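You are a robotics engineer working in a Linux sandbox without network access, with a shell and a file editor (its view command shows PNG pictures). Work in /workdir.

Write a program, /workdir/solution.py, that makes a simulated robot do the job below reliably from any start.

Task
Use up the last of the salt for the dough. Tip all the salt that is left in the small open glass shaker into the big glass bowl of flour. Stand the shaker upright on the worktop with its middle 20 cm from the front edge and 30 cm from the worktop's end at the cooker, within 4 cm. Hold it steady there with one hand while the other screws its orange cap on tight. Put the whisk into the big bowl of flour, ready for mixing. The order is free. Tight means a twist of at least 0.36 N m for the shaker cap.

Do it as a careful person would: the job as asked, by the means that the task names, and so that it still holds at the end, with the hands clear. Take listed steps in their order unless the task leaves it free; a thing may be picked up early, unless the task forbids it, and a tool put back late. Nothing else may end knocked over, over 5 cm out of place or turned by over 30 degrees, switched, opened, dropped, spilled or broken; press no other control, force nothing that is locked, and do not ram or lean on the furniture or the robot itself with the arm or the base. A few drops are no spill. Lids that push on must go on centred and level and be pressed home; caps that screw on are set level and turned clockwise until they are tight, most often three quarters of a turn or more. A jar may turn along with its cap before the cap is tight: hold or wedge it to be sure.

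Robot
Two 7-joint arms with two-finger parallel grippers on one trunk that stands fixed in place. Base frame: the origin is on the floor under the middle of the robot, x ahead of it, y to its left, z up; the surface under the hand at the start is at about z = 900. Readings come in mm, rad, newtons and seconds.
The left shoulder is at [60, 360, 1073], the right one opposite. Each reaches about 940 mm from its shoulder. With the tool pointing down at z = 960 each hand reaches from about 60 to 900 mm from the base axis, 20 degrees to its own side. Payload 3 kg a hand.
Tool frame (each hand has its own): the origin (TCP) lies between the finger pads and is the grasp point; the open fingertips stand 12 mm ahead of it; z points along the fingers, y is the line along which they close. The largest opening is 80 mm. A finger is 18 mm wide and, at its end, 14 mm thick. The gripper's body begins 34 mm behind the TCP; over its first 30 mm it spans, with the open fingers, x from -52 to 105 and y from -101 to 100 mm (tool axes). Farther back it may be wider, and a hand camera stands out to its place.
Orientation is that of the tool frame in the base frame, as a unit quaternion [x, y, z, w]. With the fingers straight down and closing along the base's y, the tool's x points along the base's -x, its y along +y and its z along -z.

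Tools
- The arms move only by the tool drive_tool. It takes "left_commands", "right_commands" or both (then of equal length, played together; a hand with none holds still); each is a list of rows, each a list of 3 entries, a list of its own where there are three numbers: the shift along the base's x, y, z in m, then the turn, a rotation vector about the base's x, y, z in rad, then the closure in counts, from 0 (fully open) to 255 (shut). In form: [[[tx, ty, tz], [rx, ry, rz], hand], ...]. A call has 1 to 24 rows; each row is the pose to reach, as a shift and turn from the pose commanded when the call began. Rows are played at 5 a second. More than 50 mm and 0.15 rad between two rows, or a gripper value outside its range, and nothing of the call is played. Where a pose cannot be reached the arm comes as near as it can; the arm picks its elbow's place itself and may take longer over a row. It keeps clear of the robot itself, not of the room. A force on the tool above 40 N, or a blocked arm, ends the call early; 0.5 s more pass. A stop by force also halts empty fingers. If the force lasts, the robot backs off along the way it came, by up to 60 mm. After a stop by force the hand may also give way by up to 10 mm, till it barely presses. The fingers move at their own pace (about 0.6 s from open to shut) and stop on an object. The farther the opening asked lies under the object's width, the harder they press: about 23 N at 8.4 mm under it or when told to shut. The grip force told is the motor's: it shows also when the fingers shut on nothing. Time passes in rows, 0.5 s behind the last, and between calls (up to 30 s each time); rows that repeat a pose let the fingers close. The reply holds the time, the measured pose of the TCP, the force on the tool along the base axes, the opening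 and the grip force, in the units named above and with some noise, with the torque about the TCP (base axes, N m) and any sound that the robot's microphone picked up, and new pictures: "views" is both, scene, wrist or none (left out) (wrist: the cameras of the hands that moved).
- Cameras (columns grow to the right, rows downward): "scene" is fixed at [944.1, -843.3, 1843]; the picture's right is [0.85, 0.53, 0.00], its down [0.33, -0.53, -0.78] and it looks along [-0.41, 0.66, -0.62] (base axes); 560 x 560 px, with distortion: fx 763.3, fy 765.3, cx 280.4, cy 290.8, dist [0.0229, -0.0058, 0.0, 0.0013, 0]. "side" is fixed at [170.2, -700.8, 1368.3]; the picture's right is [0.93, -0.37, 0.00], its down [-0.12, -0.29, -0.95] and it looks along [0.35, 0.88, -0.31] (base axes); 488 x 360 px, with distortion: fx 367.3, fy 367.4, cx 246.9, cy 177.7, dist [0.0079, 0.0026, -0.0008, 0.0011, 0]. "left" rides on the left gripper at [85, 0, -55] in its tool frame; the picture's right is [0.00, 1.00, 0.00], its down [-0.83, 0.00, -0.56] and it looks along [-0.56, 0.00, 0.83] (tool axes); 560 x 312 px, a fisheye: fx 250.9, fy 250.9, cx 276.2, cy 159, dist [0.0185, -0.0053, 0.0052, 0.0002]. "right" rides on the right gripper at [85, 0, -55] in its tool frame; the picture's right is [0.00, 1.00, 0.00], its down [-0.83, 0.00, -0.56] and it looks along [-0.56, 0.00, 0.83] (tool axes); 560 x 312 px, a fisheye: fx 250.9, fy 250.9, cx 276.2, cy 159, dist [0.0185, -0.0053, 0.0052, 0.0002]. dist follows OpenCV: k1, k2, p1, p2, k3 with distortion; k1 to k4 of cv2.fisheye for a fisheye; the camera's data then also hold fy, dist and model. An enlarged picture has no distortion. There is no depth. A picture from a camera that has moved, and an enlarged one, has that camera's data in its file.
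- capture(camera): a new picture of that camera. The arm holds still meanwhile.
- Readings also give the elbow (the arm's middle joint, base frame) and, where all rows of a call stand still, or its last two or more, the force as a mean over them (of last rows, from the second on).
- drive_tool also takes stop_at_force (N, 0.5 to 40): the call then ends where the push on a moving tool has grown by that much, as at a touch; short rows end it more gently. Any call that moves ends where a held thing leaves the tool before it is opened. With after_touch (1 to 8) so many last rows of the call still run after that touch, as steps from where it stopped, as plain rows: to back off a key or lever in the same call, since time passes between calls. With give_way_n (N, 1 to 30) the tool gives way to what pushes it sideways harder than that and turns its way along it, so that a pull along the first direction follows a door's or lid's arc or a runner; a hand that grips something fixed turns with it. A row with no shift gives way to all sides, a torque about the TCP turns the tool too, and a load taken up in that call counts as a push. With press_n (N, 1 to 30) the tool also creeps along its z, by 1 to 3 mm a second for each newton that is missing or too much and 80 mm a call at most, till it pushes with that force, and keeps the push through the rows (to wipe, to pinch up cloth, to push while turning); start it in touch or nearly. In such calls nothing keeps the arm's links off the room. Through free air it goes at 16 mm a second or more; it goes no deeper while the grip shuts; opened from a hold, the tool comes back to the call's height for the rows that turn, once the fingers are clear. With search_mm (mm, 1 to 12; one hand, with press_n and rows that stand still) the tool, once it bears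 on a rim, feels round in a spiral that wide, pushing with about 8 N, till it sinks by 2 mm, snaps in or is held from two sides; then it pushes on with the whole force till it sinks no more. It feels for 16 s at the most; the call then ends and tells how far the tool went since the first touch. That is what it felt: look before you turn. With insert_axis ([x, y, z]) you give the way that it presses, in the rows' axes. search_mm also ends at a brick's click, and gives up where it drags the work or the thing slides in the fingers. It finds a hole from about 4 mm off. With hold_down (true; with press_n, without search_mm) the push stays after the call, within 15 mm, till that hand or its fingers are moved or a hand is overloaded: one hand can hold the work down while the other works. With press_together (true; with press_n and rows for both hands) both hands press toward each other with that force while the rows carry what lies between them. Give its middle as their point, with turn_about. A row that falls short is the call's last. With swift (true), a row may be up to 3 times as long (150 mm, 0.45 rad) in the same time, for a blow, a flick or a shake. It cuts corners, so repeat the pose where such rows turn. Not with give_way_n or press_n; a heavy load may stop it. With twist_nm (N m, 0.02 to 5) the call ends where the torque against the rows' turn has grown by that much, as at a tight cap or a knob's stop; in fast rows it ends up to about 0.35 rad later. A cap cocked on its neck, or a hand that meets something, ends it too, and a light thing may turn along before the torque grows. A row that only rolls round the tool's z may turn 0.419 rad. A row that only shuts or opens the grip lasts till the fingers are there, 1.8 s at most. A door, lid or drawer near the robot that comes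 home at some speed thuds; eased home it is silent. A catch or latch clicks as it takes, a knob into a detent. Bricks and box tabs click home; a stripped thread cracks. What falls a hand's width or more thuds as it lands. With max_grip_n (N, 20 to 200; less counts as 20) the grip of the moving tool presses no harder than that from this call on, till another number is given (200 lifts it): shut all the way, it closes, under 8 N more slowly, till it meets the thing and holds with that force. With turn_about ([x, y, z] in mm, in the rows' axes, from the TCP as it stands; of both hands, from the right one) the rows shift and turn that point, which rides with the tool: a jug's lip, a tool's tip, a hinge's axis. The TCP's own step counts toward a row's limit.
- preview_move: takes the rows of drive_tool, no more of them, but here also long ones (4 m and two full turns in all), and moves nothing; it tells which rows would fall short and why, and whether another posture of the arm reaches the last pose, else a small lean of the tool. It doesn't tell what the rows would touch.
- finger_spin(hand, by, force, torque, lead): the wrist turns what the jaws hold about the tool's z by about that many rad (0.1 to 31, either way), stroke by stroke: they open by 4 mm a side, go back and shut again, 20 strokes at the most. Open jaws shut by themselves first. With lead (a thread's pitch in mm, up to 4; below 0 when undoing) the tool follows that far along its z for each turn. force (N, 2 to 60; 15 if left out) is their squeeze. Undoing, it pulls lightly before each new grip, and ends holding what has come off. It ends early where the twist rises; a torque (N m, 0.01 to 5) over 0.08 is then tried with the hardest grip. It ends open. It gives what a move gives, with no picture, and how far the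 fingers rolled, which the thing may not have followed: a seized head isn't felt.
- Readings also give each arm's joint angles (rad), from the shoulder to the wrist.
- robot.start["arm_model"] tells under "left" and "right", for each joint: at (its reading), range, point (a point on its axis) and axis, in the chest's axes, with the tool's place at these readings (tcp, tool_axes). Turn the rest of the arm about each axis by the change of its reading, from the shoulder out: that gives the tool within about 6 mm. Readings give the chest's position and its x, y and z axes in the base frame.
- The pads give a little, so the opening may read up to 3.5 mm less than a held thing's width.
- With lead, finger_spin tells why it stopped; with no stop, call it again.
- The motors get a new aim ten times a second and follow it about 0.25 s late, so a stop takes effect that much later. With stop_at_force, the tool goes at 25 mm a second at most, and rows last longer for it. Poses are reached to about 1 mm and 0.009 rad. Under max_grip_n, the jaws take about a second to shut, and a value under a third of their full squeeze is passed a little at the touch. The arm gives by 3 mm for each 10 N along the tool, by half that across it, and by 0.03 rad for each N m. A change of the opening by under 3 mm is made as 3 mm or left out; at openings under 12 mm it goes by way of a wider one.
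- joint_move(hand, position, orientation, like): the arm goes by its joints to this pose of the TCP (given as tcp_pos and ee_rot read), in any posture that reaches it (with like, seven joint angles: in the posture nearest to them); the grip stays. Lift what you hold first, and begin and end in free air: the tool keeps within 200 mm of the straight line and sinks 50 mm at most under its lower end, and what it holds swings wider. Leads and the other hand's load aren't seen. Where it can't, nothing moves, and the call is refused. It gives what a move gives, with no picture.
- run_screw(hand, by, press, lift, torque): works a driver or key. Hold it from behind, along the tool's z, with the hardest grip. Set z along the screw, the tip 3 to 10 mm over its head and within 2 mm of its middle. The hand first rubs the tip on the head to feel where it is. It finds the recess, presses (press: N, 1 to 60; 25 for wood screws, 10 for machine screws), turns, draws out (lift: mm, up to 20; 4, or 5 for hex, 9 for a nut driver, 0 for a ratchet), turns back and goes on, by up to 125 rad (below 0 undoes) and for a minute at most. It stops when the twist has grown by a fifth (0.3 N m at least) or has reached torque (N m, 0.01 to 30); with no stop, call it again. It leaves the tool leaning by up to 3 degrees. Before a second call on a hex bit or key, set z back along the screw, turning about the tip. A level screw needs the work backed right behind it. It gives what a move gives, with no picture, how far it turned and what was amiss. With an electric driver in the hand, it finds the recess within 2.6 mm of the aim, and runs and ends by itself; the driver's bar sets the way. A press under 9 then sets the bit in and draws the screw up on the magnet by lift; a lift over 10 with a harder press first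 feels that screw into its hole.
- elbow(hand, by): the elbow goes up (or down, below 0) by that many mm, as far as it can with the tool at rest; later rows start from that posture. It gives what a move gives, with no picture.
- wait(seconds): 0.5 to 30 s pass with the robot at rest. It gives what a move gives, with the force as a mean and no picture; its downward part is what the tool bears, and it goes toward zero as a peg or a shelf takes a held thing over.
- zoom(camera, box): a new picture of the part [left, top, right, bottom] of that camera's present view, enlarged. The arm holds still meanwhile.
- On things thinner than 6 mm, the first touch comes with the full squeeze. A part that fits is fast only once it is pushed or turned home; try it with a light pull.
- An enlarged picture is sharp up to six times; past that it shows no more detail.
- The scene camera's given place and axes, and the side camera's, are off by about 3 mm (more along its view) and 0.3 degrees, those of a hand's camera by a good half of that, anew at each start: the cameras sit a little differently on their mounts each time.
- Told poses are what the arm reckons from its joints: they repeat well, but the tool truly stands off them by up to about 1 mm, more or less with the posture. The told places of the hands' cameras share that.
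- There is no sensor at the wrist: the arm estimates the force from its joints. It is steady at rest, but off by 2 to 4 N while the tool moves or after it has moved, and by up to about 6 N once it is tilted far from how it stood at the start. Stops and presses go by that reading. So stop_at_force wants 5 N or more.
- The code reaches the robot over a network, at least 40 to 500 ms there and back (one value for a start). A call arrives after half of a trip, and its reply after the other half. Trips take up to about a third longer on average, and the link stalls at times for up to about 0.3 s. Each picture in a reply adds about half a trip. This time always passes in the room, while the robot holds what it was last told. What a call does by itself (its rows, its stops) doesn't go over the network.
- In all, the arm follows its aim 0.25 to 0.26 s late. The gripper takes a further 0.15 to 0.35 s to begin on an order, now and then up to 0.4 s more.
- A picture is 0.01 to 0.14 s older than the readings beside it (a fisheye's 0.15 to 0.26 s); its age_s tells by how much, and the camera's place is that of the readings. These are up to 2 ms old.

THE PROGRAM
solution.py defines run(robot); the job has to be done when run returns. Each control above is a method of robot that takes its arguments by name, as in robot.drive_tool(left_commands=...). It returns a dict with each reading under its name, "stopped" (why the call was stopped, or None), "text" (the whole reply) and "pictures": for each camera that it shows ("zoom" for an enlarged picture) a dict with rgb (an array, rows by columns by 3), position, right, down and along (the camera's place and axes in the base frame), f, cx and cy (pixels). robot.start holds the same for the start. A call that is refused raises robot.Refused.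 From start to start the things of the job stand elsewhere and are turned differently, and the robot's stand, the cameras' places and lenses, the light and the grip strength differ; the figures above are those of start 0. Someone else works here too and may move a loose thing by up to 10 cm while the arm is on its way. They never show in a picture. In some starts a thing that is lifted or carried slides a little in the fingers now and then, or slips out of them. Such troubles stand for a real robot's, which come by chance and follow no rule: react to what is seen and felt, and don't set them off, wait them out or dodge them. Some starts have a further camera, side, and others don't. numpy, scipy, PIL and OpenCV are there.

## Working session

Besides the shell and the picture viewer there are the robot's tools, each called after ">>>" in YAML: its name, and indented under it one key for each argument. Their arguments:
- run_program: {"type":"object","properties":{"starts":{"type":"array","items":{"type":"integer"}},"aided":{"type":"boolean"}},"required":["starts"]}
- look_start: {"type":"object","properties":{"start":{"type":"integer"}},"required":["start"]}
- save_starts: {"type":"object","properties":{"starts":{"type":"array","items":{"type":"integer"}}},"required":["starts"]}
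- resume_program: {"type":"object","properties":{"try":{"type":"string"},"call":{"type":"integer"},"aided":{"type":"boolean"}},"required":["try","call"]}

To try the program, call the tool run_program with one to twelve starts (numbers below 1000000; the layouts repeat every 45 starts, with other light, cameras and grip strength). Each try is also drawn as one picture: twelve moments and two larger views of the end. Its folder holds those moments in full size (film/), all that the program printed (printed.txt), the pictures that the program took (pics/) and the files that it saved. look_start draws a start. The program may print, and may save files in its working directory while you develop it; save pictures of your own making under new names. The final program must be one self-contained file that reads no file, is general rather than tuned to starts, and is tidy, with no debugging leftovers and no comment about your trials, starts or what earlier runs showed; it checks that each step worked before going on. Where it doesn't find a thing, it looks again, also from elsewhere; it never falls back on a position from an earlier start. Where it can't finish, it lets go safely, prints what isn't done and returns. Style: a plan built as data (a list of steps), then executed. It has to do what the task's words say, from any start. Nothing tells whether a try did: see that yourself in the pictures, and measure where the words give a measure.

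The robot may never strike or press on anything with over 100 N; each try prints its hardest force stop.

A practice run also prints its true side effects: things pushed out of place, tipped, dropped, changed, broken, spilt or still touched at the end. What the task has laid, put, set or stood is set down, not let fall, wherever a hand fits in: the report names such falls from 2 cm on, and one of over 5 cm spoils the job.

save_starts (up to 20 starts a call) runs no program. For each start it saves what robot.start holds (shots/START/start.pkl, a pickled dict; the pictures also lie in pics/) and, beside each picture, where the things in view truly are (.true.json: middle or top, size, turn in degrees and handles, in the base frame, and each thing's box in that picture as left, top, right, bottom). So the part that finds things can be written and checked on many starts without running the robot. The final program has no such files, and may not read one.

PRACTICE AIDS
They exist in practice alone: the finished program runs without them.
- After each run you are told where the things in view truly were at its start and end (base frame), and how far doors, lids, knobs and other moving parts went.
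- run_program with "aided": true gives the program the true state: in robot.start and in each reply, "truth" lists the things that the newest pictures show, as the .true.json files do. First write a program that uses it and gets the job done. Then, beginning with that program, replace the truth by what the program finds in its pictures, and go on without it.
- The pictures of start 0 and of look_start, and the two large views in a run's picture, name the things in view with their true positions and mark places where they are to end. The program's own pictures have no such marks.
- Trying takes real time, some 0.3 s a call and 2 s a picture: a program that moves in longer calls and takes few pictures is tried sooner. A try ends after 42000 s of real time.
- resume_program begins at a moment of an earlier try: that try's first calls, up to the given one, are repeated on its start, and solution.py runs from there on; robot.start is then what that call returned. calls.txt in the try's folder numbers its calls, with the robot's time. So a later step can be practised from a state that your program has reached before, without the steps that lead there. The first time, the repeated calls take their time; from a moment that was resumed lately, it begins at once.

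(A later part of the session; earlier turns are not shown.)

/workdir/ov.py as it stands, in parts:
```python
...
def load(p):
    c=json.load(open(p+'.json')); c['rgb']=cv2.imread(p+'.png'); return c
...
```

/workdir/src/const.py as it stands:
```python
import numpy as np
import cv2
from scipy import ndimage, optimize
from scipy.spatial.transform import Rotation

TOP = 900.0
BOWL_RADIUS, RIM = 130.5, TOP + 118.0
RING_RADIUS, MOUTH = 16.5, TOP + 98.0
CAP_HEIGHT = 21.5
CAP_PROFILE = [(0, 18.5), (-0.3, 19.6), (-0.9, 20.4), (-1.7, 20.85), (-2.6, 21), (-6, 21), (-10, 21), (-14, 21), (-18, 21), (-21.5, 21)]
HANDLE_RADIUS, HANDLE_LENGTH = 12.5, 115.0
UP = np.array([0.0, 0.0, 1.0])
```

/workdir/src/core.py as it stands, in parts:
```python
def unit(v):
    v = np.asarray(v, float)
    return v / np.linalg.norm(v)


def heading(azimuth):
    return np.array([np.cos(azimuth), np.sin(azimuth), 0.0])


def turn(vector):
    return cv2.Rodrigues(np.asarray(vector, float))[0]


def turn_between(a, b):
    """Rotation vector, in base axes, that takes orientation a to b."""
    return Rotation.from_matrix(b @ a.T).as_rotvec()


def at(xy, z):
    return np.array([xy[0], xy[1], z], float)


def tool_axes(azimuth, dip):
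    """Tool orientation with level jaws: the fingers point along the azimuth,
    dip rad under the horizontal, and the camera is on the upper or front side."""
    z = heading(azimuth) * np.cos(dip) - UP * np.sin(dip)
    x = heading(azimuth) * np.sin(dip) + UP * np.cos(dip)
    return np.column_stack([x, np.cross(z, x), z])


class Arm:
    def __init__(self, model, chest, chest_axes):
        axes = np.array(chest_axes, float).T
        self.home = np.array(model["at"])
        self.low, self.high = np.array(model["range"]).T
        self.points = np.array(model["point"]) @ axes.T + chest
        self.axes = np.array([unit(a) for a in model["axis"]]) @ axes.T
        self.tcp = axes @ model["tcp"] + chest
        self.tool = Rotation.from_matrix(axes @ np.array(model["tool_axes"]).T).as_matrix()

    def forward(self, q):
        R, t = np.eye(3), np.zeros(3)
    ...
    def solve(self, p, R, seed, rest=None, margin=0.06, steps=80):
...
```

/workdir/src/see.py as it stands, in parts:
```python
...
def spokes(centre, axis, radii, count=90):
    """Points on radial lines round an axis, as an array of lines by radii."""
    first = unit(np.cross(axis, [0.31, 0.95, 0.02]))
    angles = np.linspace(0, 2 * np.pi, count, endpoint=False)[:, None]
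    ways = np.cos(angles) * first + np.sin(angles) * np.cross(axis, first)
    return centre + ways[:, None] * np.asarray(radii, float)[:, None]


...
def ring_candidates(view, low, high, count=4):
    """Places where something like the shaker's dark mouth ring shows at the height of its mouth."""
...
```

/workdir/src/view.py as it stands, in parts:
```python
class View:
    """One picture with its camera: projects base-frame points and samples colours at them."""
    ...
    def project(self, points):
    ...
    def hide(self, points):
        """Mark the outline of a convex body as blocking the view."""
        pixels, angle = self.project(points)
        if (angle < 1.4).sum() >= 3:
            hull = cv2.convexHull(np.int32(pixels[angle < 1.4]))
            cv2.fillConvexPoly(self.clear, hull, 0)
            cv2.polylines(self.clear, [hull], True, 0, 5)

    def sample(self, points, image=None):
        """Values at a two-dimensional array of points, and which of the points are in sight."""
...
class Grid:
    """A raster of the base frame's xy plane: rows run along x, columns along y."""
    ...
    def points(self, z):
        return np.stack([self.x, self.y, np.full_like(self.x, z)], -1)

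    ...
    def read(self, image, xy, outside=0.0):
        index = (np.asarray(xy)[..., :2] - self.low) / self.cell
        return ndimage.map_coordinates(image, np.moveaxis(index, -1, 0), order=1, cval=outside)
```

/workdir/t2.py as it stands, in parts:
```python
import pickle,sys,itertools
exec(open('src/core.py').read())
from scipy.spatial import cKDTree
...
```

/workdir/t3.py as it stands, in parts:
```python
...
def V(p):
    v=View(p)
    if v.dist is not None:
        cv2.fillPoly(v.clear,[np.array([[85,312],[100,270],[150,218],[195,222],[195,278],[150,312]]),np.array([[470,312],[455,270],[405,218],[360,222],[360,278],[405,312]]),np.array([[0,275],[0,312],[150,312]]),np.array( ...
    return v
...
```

View /tmp/m.png

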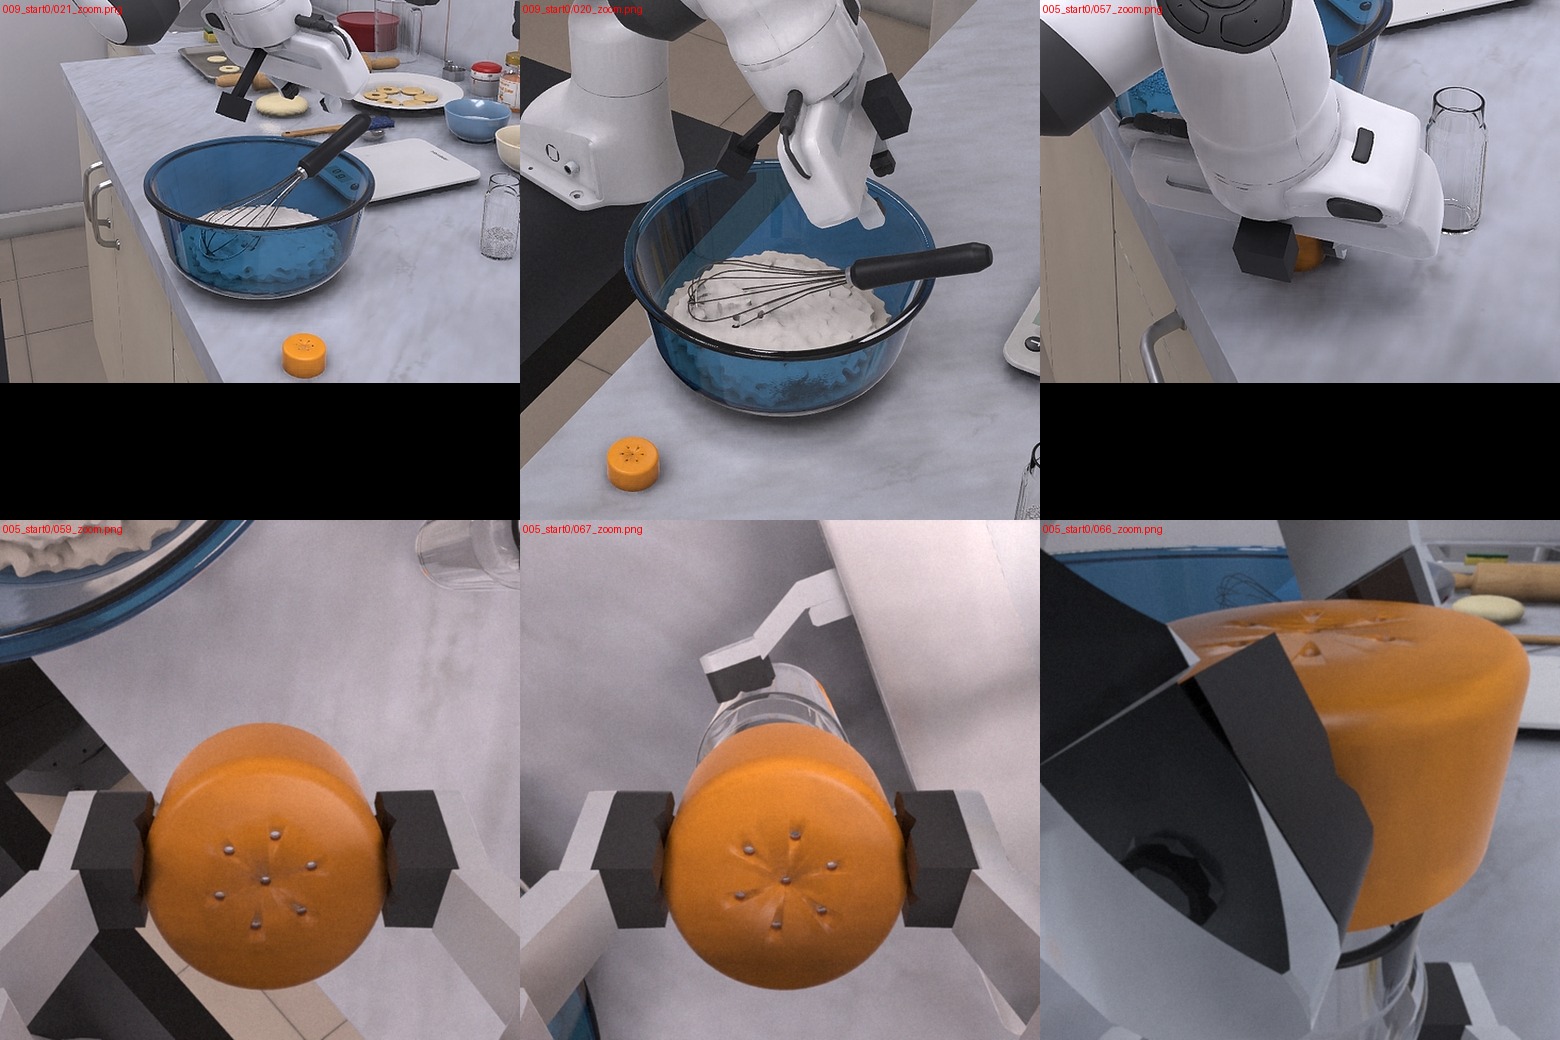

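```bash
cd /workdir
sed -i "s#exec(open('src/core.py').read())#exec(open('src/const.py').read()+open('src/core.py').read())#" t2.py && python3 t2.py | head -26; python3 - <<'EOF'
import json,glob,pickle,numpy as np
for s in range(30):
    T={}
    for f in glob.glob(f'/workdir/shots/{s}/pics/*.true.json'):
        for t in json.load(open(f))['things']: T[t['name']]=t
    w=T['worktop front']['top']; c=np.array([w[0]-125,w[1]-750])
    g=lambda n:(np.array(T[n]['centre'][:2])-c).astype(int).tolist()
    d=pickle.load(open(f'/workdir/shots/{s}/start.pkl','rb'))
    print(s,c,'sh',g('salt shaker'),'bowl',g('glass mixing bowl'),'wh',g('whisk'),int(T['whisk']['yaw']),np.int32(d['left_tcp_pos']),np.int32(d['right_tcp_pos']),np.int32(d['chest position']))
EOF
```

```text
holder dip 0 h 60 lowest 8.0
  slant -20 [16. 14. 13. 12. 10.  8.  5.  2.  0.  0.] radius under rim height 120.0
  slant -15 [12. 10.  9. 10. 10.  8.  6.  0.  0.  0.] radius under rim height 105.0
  slant -10 [8. 6. 6. 7. 9. 8. 2. 0. 0. 0.] radius under rim height 55.0
  slant 0 [1. 1. 1. 1. 8. 1. 1. 0. 0. 1.] radius under rim height 54.0
  slant 20 [ 8.  8.  8. 12. 10.  8.  5.  2.  0.  0.] radius under rim height 65.0
  slant 25 [15. 15. 15. 13. 10.  8.  5.  4.  0.  0.] radius under rim height 107.0
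  slant 30 [15. 15. 15. 13. 10.  7.  4.  4.  1.  0.] radius under rim height 108.0
  slant 35 [15. 15. 15. 14. 10.  7.  4.  4.  2.  0.] radius under rim height 110.0
  slant 40 [15. 15. 15. 14. 10.  6.  4.  4.  3.  0.] radius under rim height 113.0
  slant 45 [15. 15. 15. 13.  9.  5.  4.  4.  3.  1.] radius under rim height 116.0
  slant 50 [15. 15. 15. 13.  9.  5.  4.  4.  4.  1.] radius under rim height 122.0
holder dip 4 h 56 lowest 6.7774153887659025
  slant -20 [9. 7. 6. 6. 8. 9. 6. 1. 0. 0.] radius under rim height 120.0
  slant -15 [5. 4. 3. 3. 5. 9. 3. 0. 0. 0.] radius under rim height 105.0
  slant -10 [1. 1. 1. 1. 5. 6. 1. 0. 0. 1.] radius under rim height 55.0
  slant 0 [1. 0. 1. 0. 3. 1. 0. 0. 0. 1.] radius under rim height 54.0
  slant 20 [ 9.  9.  9. 13. 11.  9.  6.  1.  0.  0.] radius under rim height 65.0
  slant 25 [13. 13. 13. 13. 11.  8.  6.  4.  0.  0.] radius under rim height 107.0
  slant 30 [19. 19. 17. 14. 11.  7.  6.  5.  1.  0.] radius under rim height 108.0
  slant 35 [19. 19. 18. 14. 10.  7.  6.  5.  2.  0.] radius under rim height 110.0
  slant 40 [19. 19. 18. 14. 10.  6.  5.  5.  4.  1.] radius under rim height 113.0
  slant 45 [19. 19. 17. 13.  9.  6.  5.  5.  4.  1.] radius under rim height 116.0
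  slant 50 [19. 19. 17. 13.  9.  6.  6.  5.  5.  2.] radius under rim height 122.0
holder dip 8 h 53 lowest 6.794638261920831
  slant -20 [2. 2. 1. 1. 1. 6. 4. 0. 0. 0.] radius under rim height 120.0
0 [ 350. -450.] sh [388, 406] bowl [104, 484] wh [95, 863] 154 [ 501  218 1320] [ 454 -171 1374] [   0    0 1073]
1 [ 400. -450.] sh [327, 291] bowl [190, 520] wh [159, 901] -40 [ 429  226 1355] [ 451 -178 1374] [   0    0 1072]
2 [ 400. -400.] sh [303, 435] bowl [94, 560] wh [91, 835] 35 [ 404  268 1362] [ 517 -137 1343] [   0    0 1073]
3 [ 350. -450.] sh [401, 290] bowl [98, 520] wh [50, 870] -103 [ 514  225 1292] [ 501 -220 1307] [   0    0 1073]
4 [ 400. -450.] sh [435, 364] bowl [125, 503] wh [107, 764] 5 [ 479  192 1382] [ 543 -286 1357] [   0    0 1073]
5 [ 400. -500.] sh [284, 240] bowl [190, 520] wh [100, 896] -160 [ 467  129 1367] [ 490 -314 1309] [   0    0 1073]
6 [ 450. -450.] sh [334, 346] bowl [123, 530] wh [139, 876] -110 [ 442  200 1307] [ 627 -300 1293] [   0    0 1073]
7 [ 350. -450.] sh [469, 456] bowl [190, 520] wh [92, 913] 47 [ 594  309 1318] [ 459 -155 1342] [   0    0 1073]
8 [ 350. -450.] sh [395, 293] bowl [190, 520] wh [218, 921] 80 [ 459  156 1332] [ 527 -290 1339] [   0    0 1072]
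9 [ 400. -500.] sh [325, 292] bowl [96, 532] wh [177, 891] 72 [ 465  136 1380] [ 572 -284 1330] [   0    0 1072]
10 [ 400. -500.] sh [346, 274] bowl [190, 520] wh [175, 821] 83 [ 454  170 1394] [ 447 -253 1354] [   0    0 1073]
11 [ 350. -450.] sh [361, 433] bowl [190, 520] wh [140, 935] 13 [ 511  220 1369] [ 461 -149 1350] [   0    0 1073]
12 [ 400. -500.] sh [314, 338] bowl [190, 520] wh [111, 839] 30 [ 460  154 1359] [ 580 -386 1330] [   0    0 1073]
13 [ 350. -450.] sh [292, 240] bowl [98, 500] wh [200, 959] -89 [ 550  203 1310] [ 549 -307 1309] [   0    0 1073]
14 [ 450. -400.] sh [355, 496] bowl [99, 502] wh [145, 903] -118 [ 422  323 1344] [ 459 -157 1311] [   0    0 1073]
15 [ 400. -450.] sh [469, 346] bowl [190, 520] wh [120, 811] 91 [ 461  149 1341] [ 527 -205 1345] [   0    0 1073]
16 [ 400. -450.] sh [451, 376] bowl [105, 548] wh [144, 889] 27 [ 452  175 1374] [ 458 -159 1349] [   0    0 1072]
17 [ 350. -400.] sh [412, 442] bowl [190, 520] wh [140, 804] -95 [ 529  254 1300] [ 465 -137 1370] [   0    0 1072]
18 [ 400. -450.] sh [426, 421] bowl [190, 520] wh [115, 909] 35 [ 453  175 1313] [ 467 -131 1300] [   0    0 1073]
19 [ 400. -400.] sh [390, 290] bowl [95, 500] wh [135, 930] 43 [ 453  171 1354] [ 476 -191 1332] [   0    0 1073]
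20 [ 400. -400.] sh [429, 443] bowl [190, 520] wh [101, 862] 37 [ 487  305 1356] [ 471 -113 1372] [   0    0 1072]
21 [ 400. -450.] sh [387, 357] bowl [107, 497] wh [82, 853] 110 [ 462  145 1365] [ 498 -231 1369] [   0    0 1073]
22 [ 400. -400.] sh [307, 327] bowl [190, 520] wh [137, 825] -14 [ 473  267 1292] [ 464 -141 1359] [   0    0 1072]
23 [ 350. -450.] sh [267, 385] bowl [105, 570] wh [113, 850] 134 [ 448  184 1378] [ 512 -210 1380] [   0    0 1073]
24 [ 350. -450.] sh [305, 300] bowl [190, 520] wh [136, 740] 0 [ 499  174 1315] [ 423 -236 1396] [   0    0 1073]
25 [ 450. -400.] sh [333, 280] bowl [92, 583] wh [78, 944] -99 [ 536  247 1316] [ 468 -127 1383] [   0    0 1072]
26 [ 350. -450.] sh [306, 334] bowl [190, 520] wh [180, 942] 65 [ 500  242 1311] [ 546 -229 1354] [   0    0 1073]
27 [ 400. -450.] sh [370, 431] bowl [190, 520] wh [111, 948] -132 [ 408  261 1389] [ 456 -165 1384] [   0    0 1073]
28 [ 400. -400.] sh [408, 458] bowl [115, 501] wh [109, 920] 168 [ 574  324 1349] [ 550  -98 1293] [   0    0 1073]
29 [ 400. -450.] sh [441, 397] bowl [190, 520] wh [215, 865] -89 [ 507  247 1346] [ 459 -155 1382] [   0    0 1073]
```

```bash
cd /workdir && cat > t4.py <<'EOF'
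import t3, pickle, glob
from t3 import *
from PIL import Image
ims=[]
for f in sorted(glob.glob('runs/012_*/data.pkl')):
    d=pickle.load(open(f,'rb'))
    S=at([t for t in d['truth'] if t['name']=='salt shaker'][0]['centre'],998)
    row=[]
    for k in ('R','Rz'):
        v=V(d[k]); cs=ring_candidates(v,S-200,S+200)
        print(f[9:-9],k,[np.int32(c-S)[:2].tolist() for c in cs])
        g=Grid(S-100,S+100,0.8); rgb,seen=v.sample(g.points(998)); row.append(np.uint8(rgb*(0.6+0.4*seen[...,None])))
    ims.append(np.vstack(row))
Image.fromarray(np.hstack(ims)).save('/tmp/m.png')
EOF
python3 t4.py
```

```text
start0 R [[-6, -1]]
start0 Rz [[-3, 0]]
start11 R [[-4, -3], [-92, 5]]
start11 Rz [[0, -1], [-93, 3], [-90, 66]]
start14 R [[-176, -75]]
start14 Rz [[-105, 23], [-116, 92]]
start15 R [[-7, 1], [13, -44]]
start15 Rz [[-3, 2], [14, -41], [18, -71], [173, -96]]
start3 R [[-7, 1], [75, -148], [41, -176], [86, 7]]
start3 Rz [[-3, 1], [109, -12], [87, 11]]
start4 R [[-7, 1], [47, -60], [-188, 166]]
start4 Rz [[0, 2], [51, -59], [54, -90], [-70, -17]]
```

View /tmp/m.png

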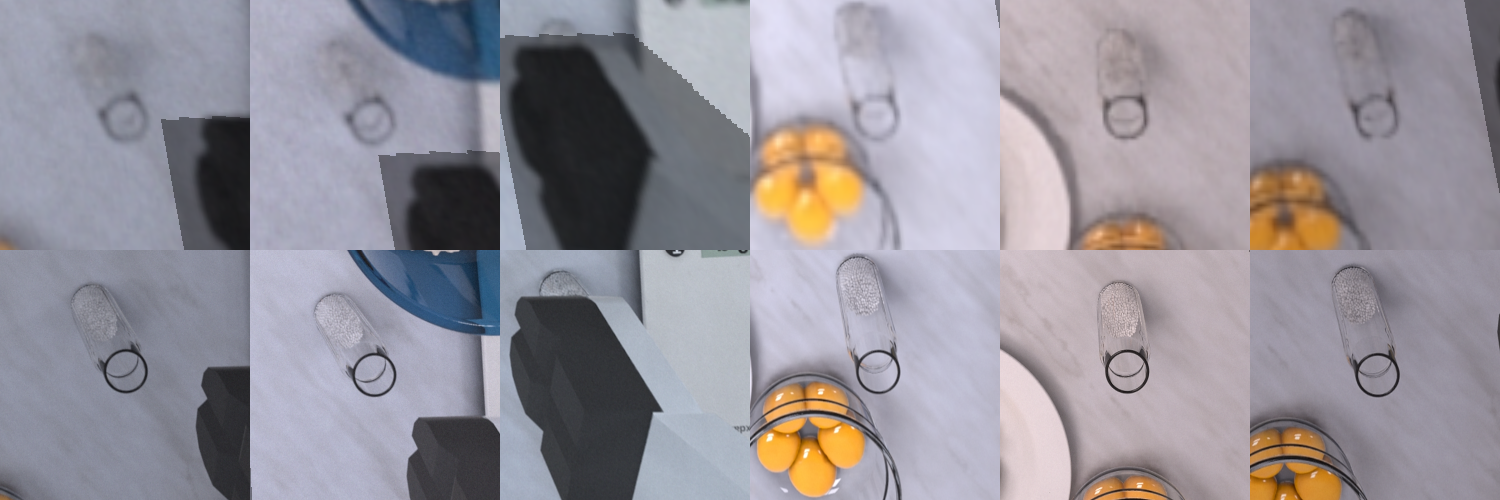

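```bash
cd /workdir && cat > src/body.py <<'EOF'


def box_points(low, high, spacing=10.0):
    sides = [np.linspace(a, b, int((b - a) / spacing) + 2) for a, b in zip(low, high)]
    grid = np.stack(np.meshgrid(*sides, indexing="ij"), -1)
    shell = np.ones(grid.shape[:3], bool)
    shell[1:-1, 1:-1, 1:-1] = False
    return grid[shell]


@functools.lru_cache(maxsize=None)
def hand_parts(opening):
    """Convex parts of a hand in its tool frame, each as points on its surface."""
    gap = opening / 2
    finger = [box_points((-9, gap, -10), (9, gap + 15, 12), 6),
              np.vstack([box_points((-9, gap + 2, -11), (9, gap + 16, -10), 6),
                         box_points((-11, gap + 8, -34), (11, gap + 27, -24), 6)])]
    palm = [box_points((-20, y, -100), (20, y + 34, -34), 8) for y in range(-102, 102, 34)]
    for part in palm:
        part[:, 0] *= 1 + (-34 - part[:, 2]) / 120
    camera = box_points((-12, -12, -25), (12, 12, 0), 8) @ turn([0, -0.593, 0]).T + [85, 0, -55]
    stalk = np.vstack([box_points((-5, -5, -5), (5, 5, 5), 20) + at
                       for at in np.linspace((85, 0, -68), (20, 0, -100), 8)])
    block = box_points((-52, -15, -82), (-28, 15, -38), 8)
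    wrist = np.array([48 * heading(a) + UP * z for a in np.arange(0, 6.28, 0.2) for z in range(-265, -99, 15)])
    return finger + [part * [1, -1, 1] for part in finger] + palm + [camera, stalk, block, wrist]


def hand_points(p, R, opening):
    return np.vstack(hand_parts(round(opening))) @ R.T + p


class Pillar:
    """Room taken by a round thing that stands on the worktop."""

    def __init__(self, centre, radius, top):
        self.centre, self.radius, self.top = np.array(centre[:2]), radius, top

    def distance(self, points):
        beside = np.linalg.norm(points[:, :2] - self.centre, axis=1) - self.radius
        return np.hypot(np.maximum(beside, 0), np.maximum(points[:, 2] - self.top, 0)).min()


class OtherHand:
    def __init__(self, p, R, opening):
        self.tree = spatial.cKDTree(hand_points(p, R, opening))

    def distance(self, points):
        return self.tree.query(points)[0].min() - 1.0


def clearance(p, R, opening, obstacles):
    points = hand_points(p, R, opening)
    return min([obstacle.distance(points) for obstacle in obstacles], default=np.inf)
EOF
sed -i 's/^import numpy as np/import functools\n\nimport numpy as np/; s/from scipy import ndimage, optimize/from scipy import ndimage, optimize, spatial/' src/const.py
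cat > t5.py <<'EOF'
import pickle,glob,json
for f in ['const','core','view','see','body']: exec(open(f'src/{f}.py').read())
np.set_printoptions(precision=0,suppress=True,linewidth=220)
rad=np.radians
print(turn([0,-0.593,0])@[0,0,1], len(hand_points(np.zeros(3),np.eye(3),60)))
for B in [(104,484),(190,520),(125,503),(96,532),(92,583)]:
  away=unit(np.array([200,300])-B)
  for sh in (0,15):
    G=np.array([200,300])+away*sh
    bowl=Pillar(B,131,1018); shaker=Pillar(G,22,998)
    o=[]
    for sl in (25,30,35,40):
        c=[(clearance(np.array([80,300,917.]),tool_axes(rad(a),rad(90-sl)),58,[bowl,shaker]),a) for a in range(-180,180,5)]
        good=[a for v,a in c if v>6]
        o.append((sl,int(max(c)[0]),max(c)[1],len(good)))
    print(B,sh,o)
    hold=OtherHand(at(G,957),tool_axes(rad(100),rad(4)),42)
    for sl in (25,30):
        print('      stroke',sl,np.array([clearance(at(G,1000),tool_axes(rad(a),rad(90-sl)),54,[bowl]) for a in range(0,-80,-10)]),np.array([clearance(at(G,1000),tool_axes(rad(a),rad(90-sl)),54,[hold]) for a in range(0,-80,-10)]))
EOF
python3 t5.py
```

```text
[-1.  0.  1.] 2612
(104, 484) 0 [(25, 1, 40, 0), (30, 6, 40, 1), (35, 10, 40, 3), (40, 15, 45, 9)]
      stroke 25 [ 4.  4.  4. 13. 10.  9. 10.  9.] [ 0.  2.  5.  6.  9. 11. 13. 13.]
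      stroke 30 [1. 1. 1. 9. 6. 4. 5. 4.] [ 1.  4.  5.  5.  8. 11. 14. 18.]
(104, 484) 15 [(25, 1, 40, 0), (30, 6, 40, 1), (35, 10, 40, 3), (40, 15, 45, 9)]
      stroke 25 [ 4.  4. 10. 24. 24. 22. 23. 22.] [ 0.  2.  5.  6.  9. 11. 13. 13.]
      stroke 30 [ 1.  1.  8. 19. 19. 17. 18. 17.] [ 1.  4.  5.  5.  8. 11. 14. 18.]
(190, 520) 0 [(25, 47, 40, 29), (30, 55, 45, 24), (35, 59, 45, 25), (40, 62, 40, 25)]
      stroke 25 [ 4.  4.  4.  4.  4. 15. 23. 20.] [ 0.  2.  5.  6.  9. 11. 13. 13.]
      stroke 30 [ 1.  1.  1.  1.  1. 11. 19. 16.] [ 1.  4.  5.  5.  8. 11. 14. 18.]
(190, 520) 15 [(25, 50, 35, 29), (30, 56, 40, 25), (35, 60, 40, 23), (40, 62, 30, 24)]
      stroke 25 [ 6.  4.  4.  6. 15. 26. 37. 34.] [ 0.  2.  5.  6.  9. 11. 13. 13.]
      stroke 30 [ 4.  1.  1.  3. 11. 22. 32. 29.] [ 1.  4.  5.  5.  8. 11. 14. 18.]
(125, 503) 0 [(25, 22, 35, 11), (30, 26, 35, 11), (35, 31, 40, 12), (40, 37, 40, 13)]
      stroke 25 [ 4.  4.  4.  9. 21. 17. 16. 18.] [ 0.  2.  5.  6.  9. 11. 13. 13.]
      stroke 30 [ 1.  1.  1.  6. 17. 13. 12. 13.] [ 1.  4.  5.  5.  8. 11. 14. 18.]
(125, 503) 15 [(25, 22, 35, 10), (30, 26, 35, 11), (35, 31, 40, 11), (40, 37, 40, 12)]
      stroke 25 [ 4.  4.  9. 20. 34. 31. 30. 31.] [ 0.  2.  5.  6.  9. 11. 13. 13.]
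      stroke 30 [ 1.  1.  6. 17. 29. 26. 25. 26.] [ 1.  4.  5.  5.  8. 11. 14. 18.]
(96, 532) 0 [(25, 45, 45, 17), (30, 51, 45, 13), (35, 55, 50, 15), (40, 57, 45, 15)]
      stroke 25 [18. 23. 32. 43. 54. 51. 51. 52.] [ 0.  2.  5.  6.  9. 11. 13. 13.]
      stroke 30 [16. 20. 28. 38. 49. 45. 45. 45.] [ 1.  4.  5.  5.  8. 11. 14. 18.]
(96, 532) 15 [(25, 45, 45, 20), (30, 51, 45, 18), (35, 54, 45, 15), (40, 57, 45, 15)]
      stroke 25 [32. 37. 44. 55. 68. 65. 65. 65.] [ 0.  2.  5.  6.  9. 11. 13. 13.]
      stroke 30 [30. 33. 40. 49. 61. 58. 58. 58.] [ 1.  4.  5.  5.  8. 11. 14. 18.]
(92, 583) 0 [(25, 53, 45, 44), (30, 56, 45, 32), (35, 59, 45, 33), (40, 62, 40, 33)]
      stroke 25 [64. 66. 71. 79. 90. 96. 95. 96.] [ 0.  2.  5.  6.  9. 11. 13. 13.]
      stroke 30 [62. 62. 65. 72. 82. 90. 89. 90.] [ 1.  4.  5.  5.  8. 11. 14. 18.]
(92, 583) 15 [(25, 60, 40, 48), (30, 62, 40, 44), (35, 64, 40, 35), (40, 67, 35, 32)]
      stroke 25 [ 79.  80.  84.  92. 102. 111. 109. 111.] [ 0.  2.  5.  6.  9. 11. 13. 13.]
      stroke 30 [ 77.  76.  78.  84.  93. 105. 103. 104.] [ 1.  4.  5.  5.  8. 11. 14. 18.]
```

```bash
cd /workdir && cat > src/const.py <<'EOF'
"""Empty the salt shaker into the bowl of flour, stand it in its place, screw its cap on, put the whisk in the bowl.

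Lengths are in mm and angles in rad, in the robot's base frame. Things are found with the cameras on the hands.
"""
import functools
from collections import namedtuple

import cv2
import numpy as np
from scipy import ndimage, optimize, spatial
from scipy.spatial.transform import Rotation

DEG = np.pi / 180
UP = np.array([0.0, 0.0, 1.0])

# The job: the shaker's place, measured from the worktop's front edge and from its end at the cooker.
PLACE_FROM_FRONT, PLACE_FROM_END, PLACE_TOLERANCE = 200.0, 300.0, 40.0
TIGHT_NM = 0.36

# The things.
TOP = 900.0
BOWL_RADIUS, RIM = 130.5, TOP + 118.0
SHAKER_RADIUS, RING_RADIUS, SHAKER_HEIGHT = 22.0, 16.5, 98.0
MOUTH = TOP + SHAKER_HEIGHT
CAP_RADIUS, CAP_HEIGHT, CAP_OVERLAP = 21.0, 21.5, 15.0
CAP_PROFILE = [(0, 18.5), (-0.3, 19.6), (-0.9, 20.4), (-1.7, 20.85)] + [
    (depth, CAP_RADIUS) for depth in np.linspace(-2.6, -CAP_HEIGHT, 12)]
HANDLE_RADIUS, HANDLE_LENGTH, WHISK_LENGTH = 12.5, 115.0, 273.0


class Trouble(Exception):
    """A step did not go as it should."""
EOF
cat > src/rig.py <<'EOF'


class Rig:
    """The two arms and their cameras."""

    def __init__(self, robot):
        self.robot, self.now = robot, dict(robot.start)
        self.closure = {hand: self.counts(self.width(hand)) for hand in ("left", "right")}
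        self.arms, self.lenses, self.mounts = {}, {}, {}
        for hand in self.closure:
            self.arms[hand] = Arm(self.now["arm_model"][hand], self.now["chest position"], self.now["chest axes"])
            self.lenses[hand] = self.call("capture", camera=hand)["pictures"][hand]
            p, R = self.pose(hand)
            view = View(self.lenses[hand])
            self.mounts[hand] = (view.position - p) @ R, view.axes @ R

    @staticmethod
    def counts(opening):
        return int(np.clip(round(255 * (1 - opening / 80)), 0, 255))

    def call(self, name, **arguments):
        try:
            reply = getattr(self.robot, name)(**arguments)
        except self.robot.Refused as refusal:
            raise Trouble(f"{name} was refused ({refusal})") from None
        self.now.update(reply)
        return reply

    def pose(self, hand):
        return np.array(self.now[hand + "_tcp_pos"], float), Rotation.from_quat(self.now[hand + "_ee_rot"]).as_matrix()

    def joints(self, hand):
        return np.array(self.now[hand + "_joint angles"], float)

    def width(self, hand):
        return self.now[hand + "_grip_width"]

    def twist(self, hand):
        return self.now[hand + "_wrist_torque"][2]

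    def play(self, hand, poses, **options):
        """Drive through the poses, one a row. Returns why it was stopped, or None."""
        for first in range(0, len(poses), 24):
            p0, R0 = self.pose(hand)
            rows = [[((p - p0) / 1000).tolist(), turn_between(R0, R).tolist(), self.closure[hand]]
                    for p, R in poses[first:first + 24]]
            stopped = self.call("drive_tool", **{hand + "_commands": rows}, **options)["stopped"]
            if stopped:
                return stopped
        return None

    def line(self, hand, waypoints, step, swing):
        """Rows along straight lines from where the hand is through the waypoints."""
        poses = [self.pose(hand)]
        for p, R in waypoints:
            p0, R0 = poses[-1]
            w = turn_between(R0, R0 if R is None else R)
            n = int(np.ceil(max(np.linalg.norm(p - p0) / step, np.linalg.norm(w) / swing, 1)))
            poses += [(p0 + (p - p0) * k / n, turn(w * k / n) @ R0) for k in range(1, n + 1)]
        return poses[1:] + poses[-1:]

    def travel(self, hand, waypoints, step=35.0, swing=0.12, **options):
        """Move through the waypoints; anything but arriving is trouble."""
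        poses = self.line(hand, waypoints, step, swing)
        stopped = self.play(hand, poses, **options)
        if stopped:
            raise Trouble(f"the {hand} hand was stopped: {stopped}")
        self.expect(hand, *poses[-1])

    def move(self, hand, p, R=None, **options):
        self.travel(hand, [(p, R)], **options)

    def feel(self, hand, p, force, step=3.0):
        """Move slowly toward p until something is touched. Returns why it was stopped, or None."""
        return self.play(hand, self.line(hand, [(p, None)], step, 0.1), stop_at_force=force)

    def expect(self, hand, p, R):
        p0, R0 = self.pose(hand)
        if np.linalg.norm(p - p0) > 6 or np.linalg.norm(turn_between(R0, R)) > 0.06:
            raise Trouble(f"the {hand} hand did not reach its pose")

    def swing_to(self, hand, p, R, q):
        """Go by the joints into the posture q, through free air."""
        self.call("joint_move", hand=hand, position=p.tolist(), like=q.tolist(),
                  orientation=Rotation.from_matrix(R).as_quat().tolist())
        self.expect(hand, p, R)

    def grip(self, hand, opening, **options):
        self.closure[hand] = self.counts(opening)
        self.play(hand, [self.pose(hand)] * 3, **options)
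        return self.width(hand)

    def posture(self, hand, poses, rests=None):
        """Joint angles at the first pose from which the arm can follow all the poses, or None."""
        arm = self.arms[hand]
        for rest in arm.upright_rests(poses[0][0]) if rests is None else rests:
            first = arm.solve(*poses[0], rest, np.array(rest))
            if first is not None and arm.follows(first, poses[1:]):
                return first
        return None

    def masked(self, picture):
        view = View(picture)
        for hand in self.closure:
            p, R = self.pose(hand)
            for part in hand_parts(round(self.width(hand))):
                view.hide(part @ R.T + p)
        return view

    def look(self, hand):
        return self.masked(self.call("capture", camera=hand)["pictures"][hand])

    def zoom(self, hand, point, radius):
        """An enlarged view of the ball of that radius round a point."""
        p, R = self.pose(hand)
        view = View(self.lenses[hand])
        view.position, view.axes = p + R @ self.mounts[hand][0], self.mounts[hand][1] @ R.T
        pixels = view.project(spokes(point, unit(point - view.position), [radius], 12)[:, 0])[0]
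        side = int(np.clip(np.ptp(pixels, axis=0).max(), 90, view.size.min() - 2))
        left, top = np.clip(pixels.mean(0) - side / 2, 0, view.size - 1 - side).astype(int).tolist()
        return self.masked(self.call("zoom", camera=hand, box=[left, top, left + side, top + side])["pictures"]["zoom"])
EOF
python3 - <<'EOF'
import re
p='/workdir/src/core.py'; s=open(p).read()
s=s.replace('''class Arm:
''','''class Arm:
    """Kinematics of one arm, to choose postures that keep clear of the joints' limits."""

''')
s+='''
    def follows(self, q, poses):
        for p, R in poses:
            q = self.solve(p, R, q)
            if q is None:
                return False
        return True

    def upright_rests(self, p):
        """Elbow-up postures that face p, with the last joint in three parts of its range."""
        dx, dy = (p - self.points[0])[:2]
        facing = np.arctan2(dy, dx) * self.axes[0][2]
        return [[facing, 0.3, 0, 1.8, 0, 1.2, self.low[6] + share * (self.high[6] - self.low[6])]
                for share in (0.5, 0.15, 0.85)]
'''
open(p,'w').write(s)
EOF
cat > t6.py <<'EOF'
import pickle,glob,json,time
for f in ['const','core','view','see','body','rig']: exec(open(f'src/{f}.py').read())
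np.set_printoptions(precision=2,suppress=True,linewidth=220)
d=pickle.load(open('shots/0/start.pkl','rb'))
for h in ('left','right'):
    a=Arm(d['arm_model'][h],d['chest position'],d['chest axes']); print(a.low,a.high,a.axes[0],a.points[0])
from PIL import Image
ims=[]
for h in ('left','right'):
    v=View(d['pictures'][h]); p=np.array(d[h+'_tcp_pos']); R=Rotation.from_quat(d[h+'_ee_rot']).as_matrix()
    for part in hand_parts(80)[:-4]: v.hide(part@R.T+p)
    ims.append(np.uint8(v.rgb*np.where(v.clear[...,None],1,[1,0.5,0.5])))
    v=View(d['pictures'][h])
    for part in hand_parts(80): v.hide(part@R.T+p)
    ims.append(np.uint8(v.rgb*np.where(v.clear[...,None],1,[1,0.5,0.5])))
Image.fromarray(np.vstack([np.hstack(ims[:2]),np.hstack(ims[2:])])).save('/tmp/m.png')
EOF
python3 t6.py
```

```text
[-2.86 -1.73 -2.86  0.1  -2.86 -0.58 -3.65] [2.86 1.73 2.86 3.04 2.86 3.12 2.08] [ 0.  0. -1.] [  60.   360.1 1073. ]
[-2.86 -1.73 -2.86  0.1  -2.86 -0.58 -3.65] [2.86 1.73 2.86 3.04 2.86 3.12 2.08] [0. 0. 1.] [  60.  -359.9 1073. ]
```

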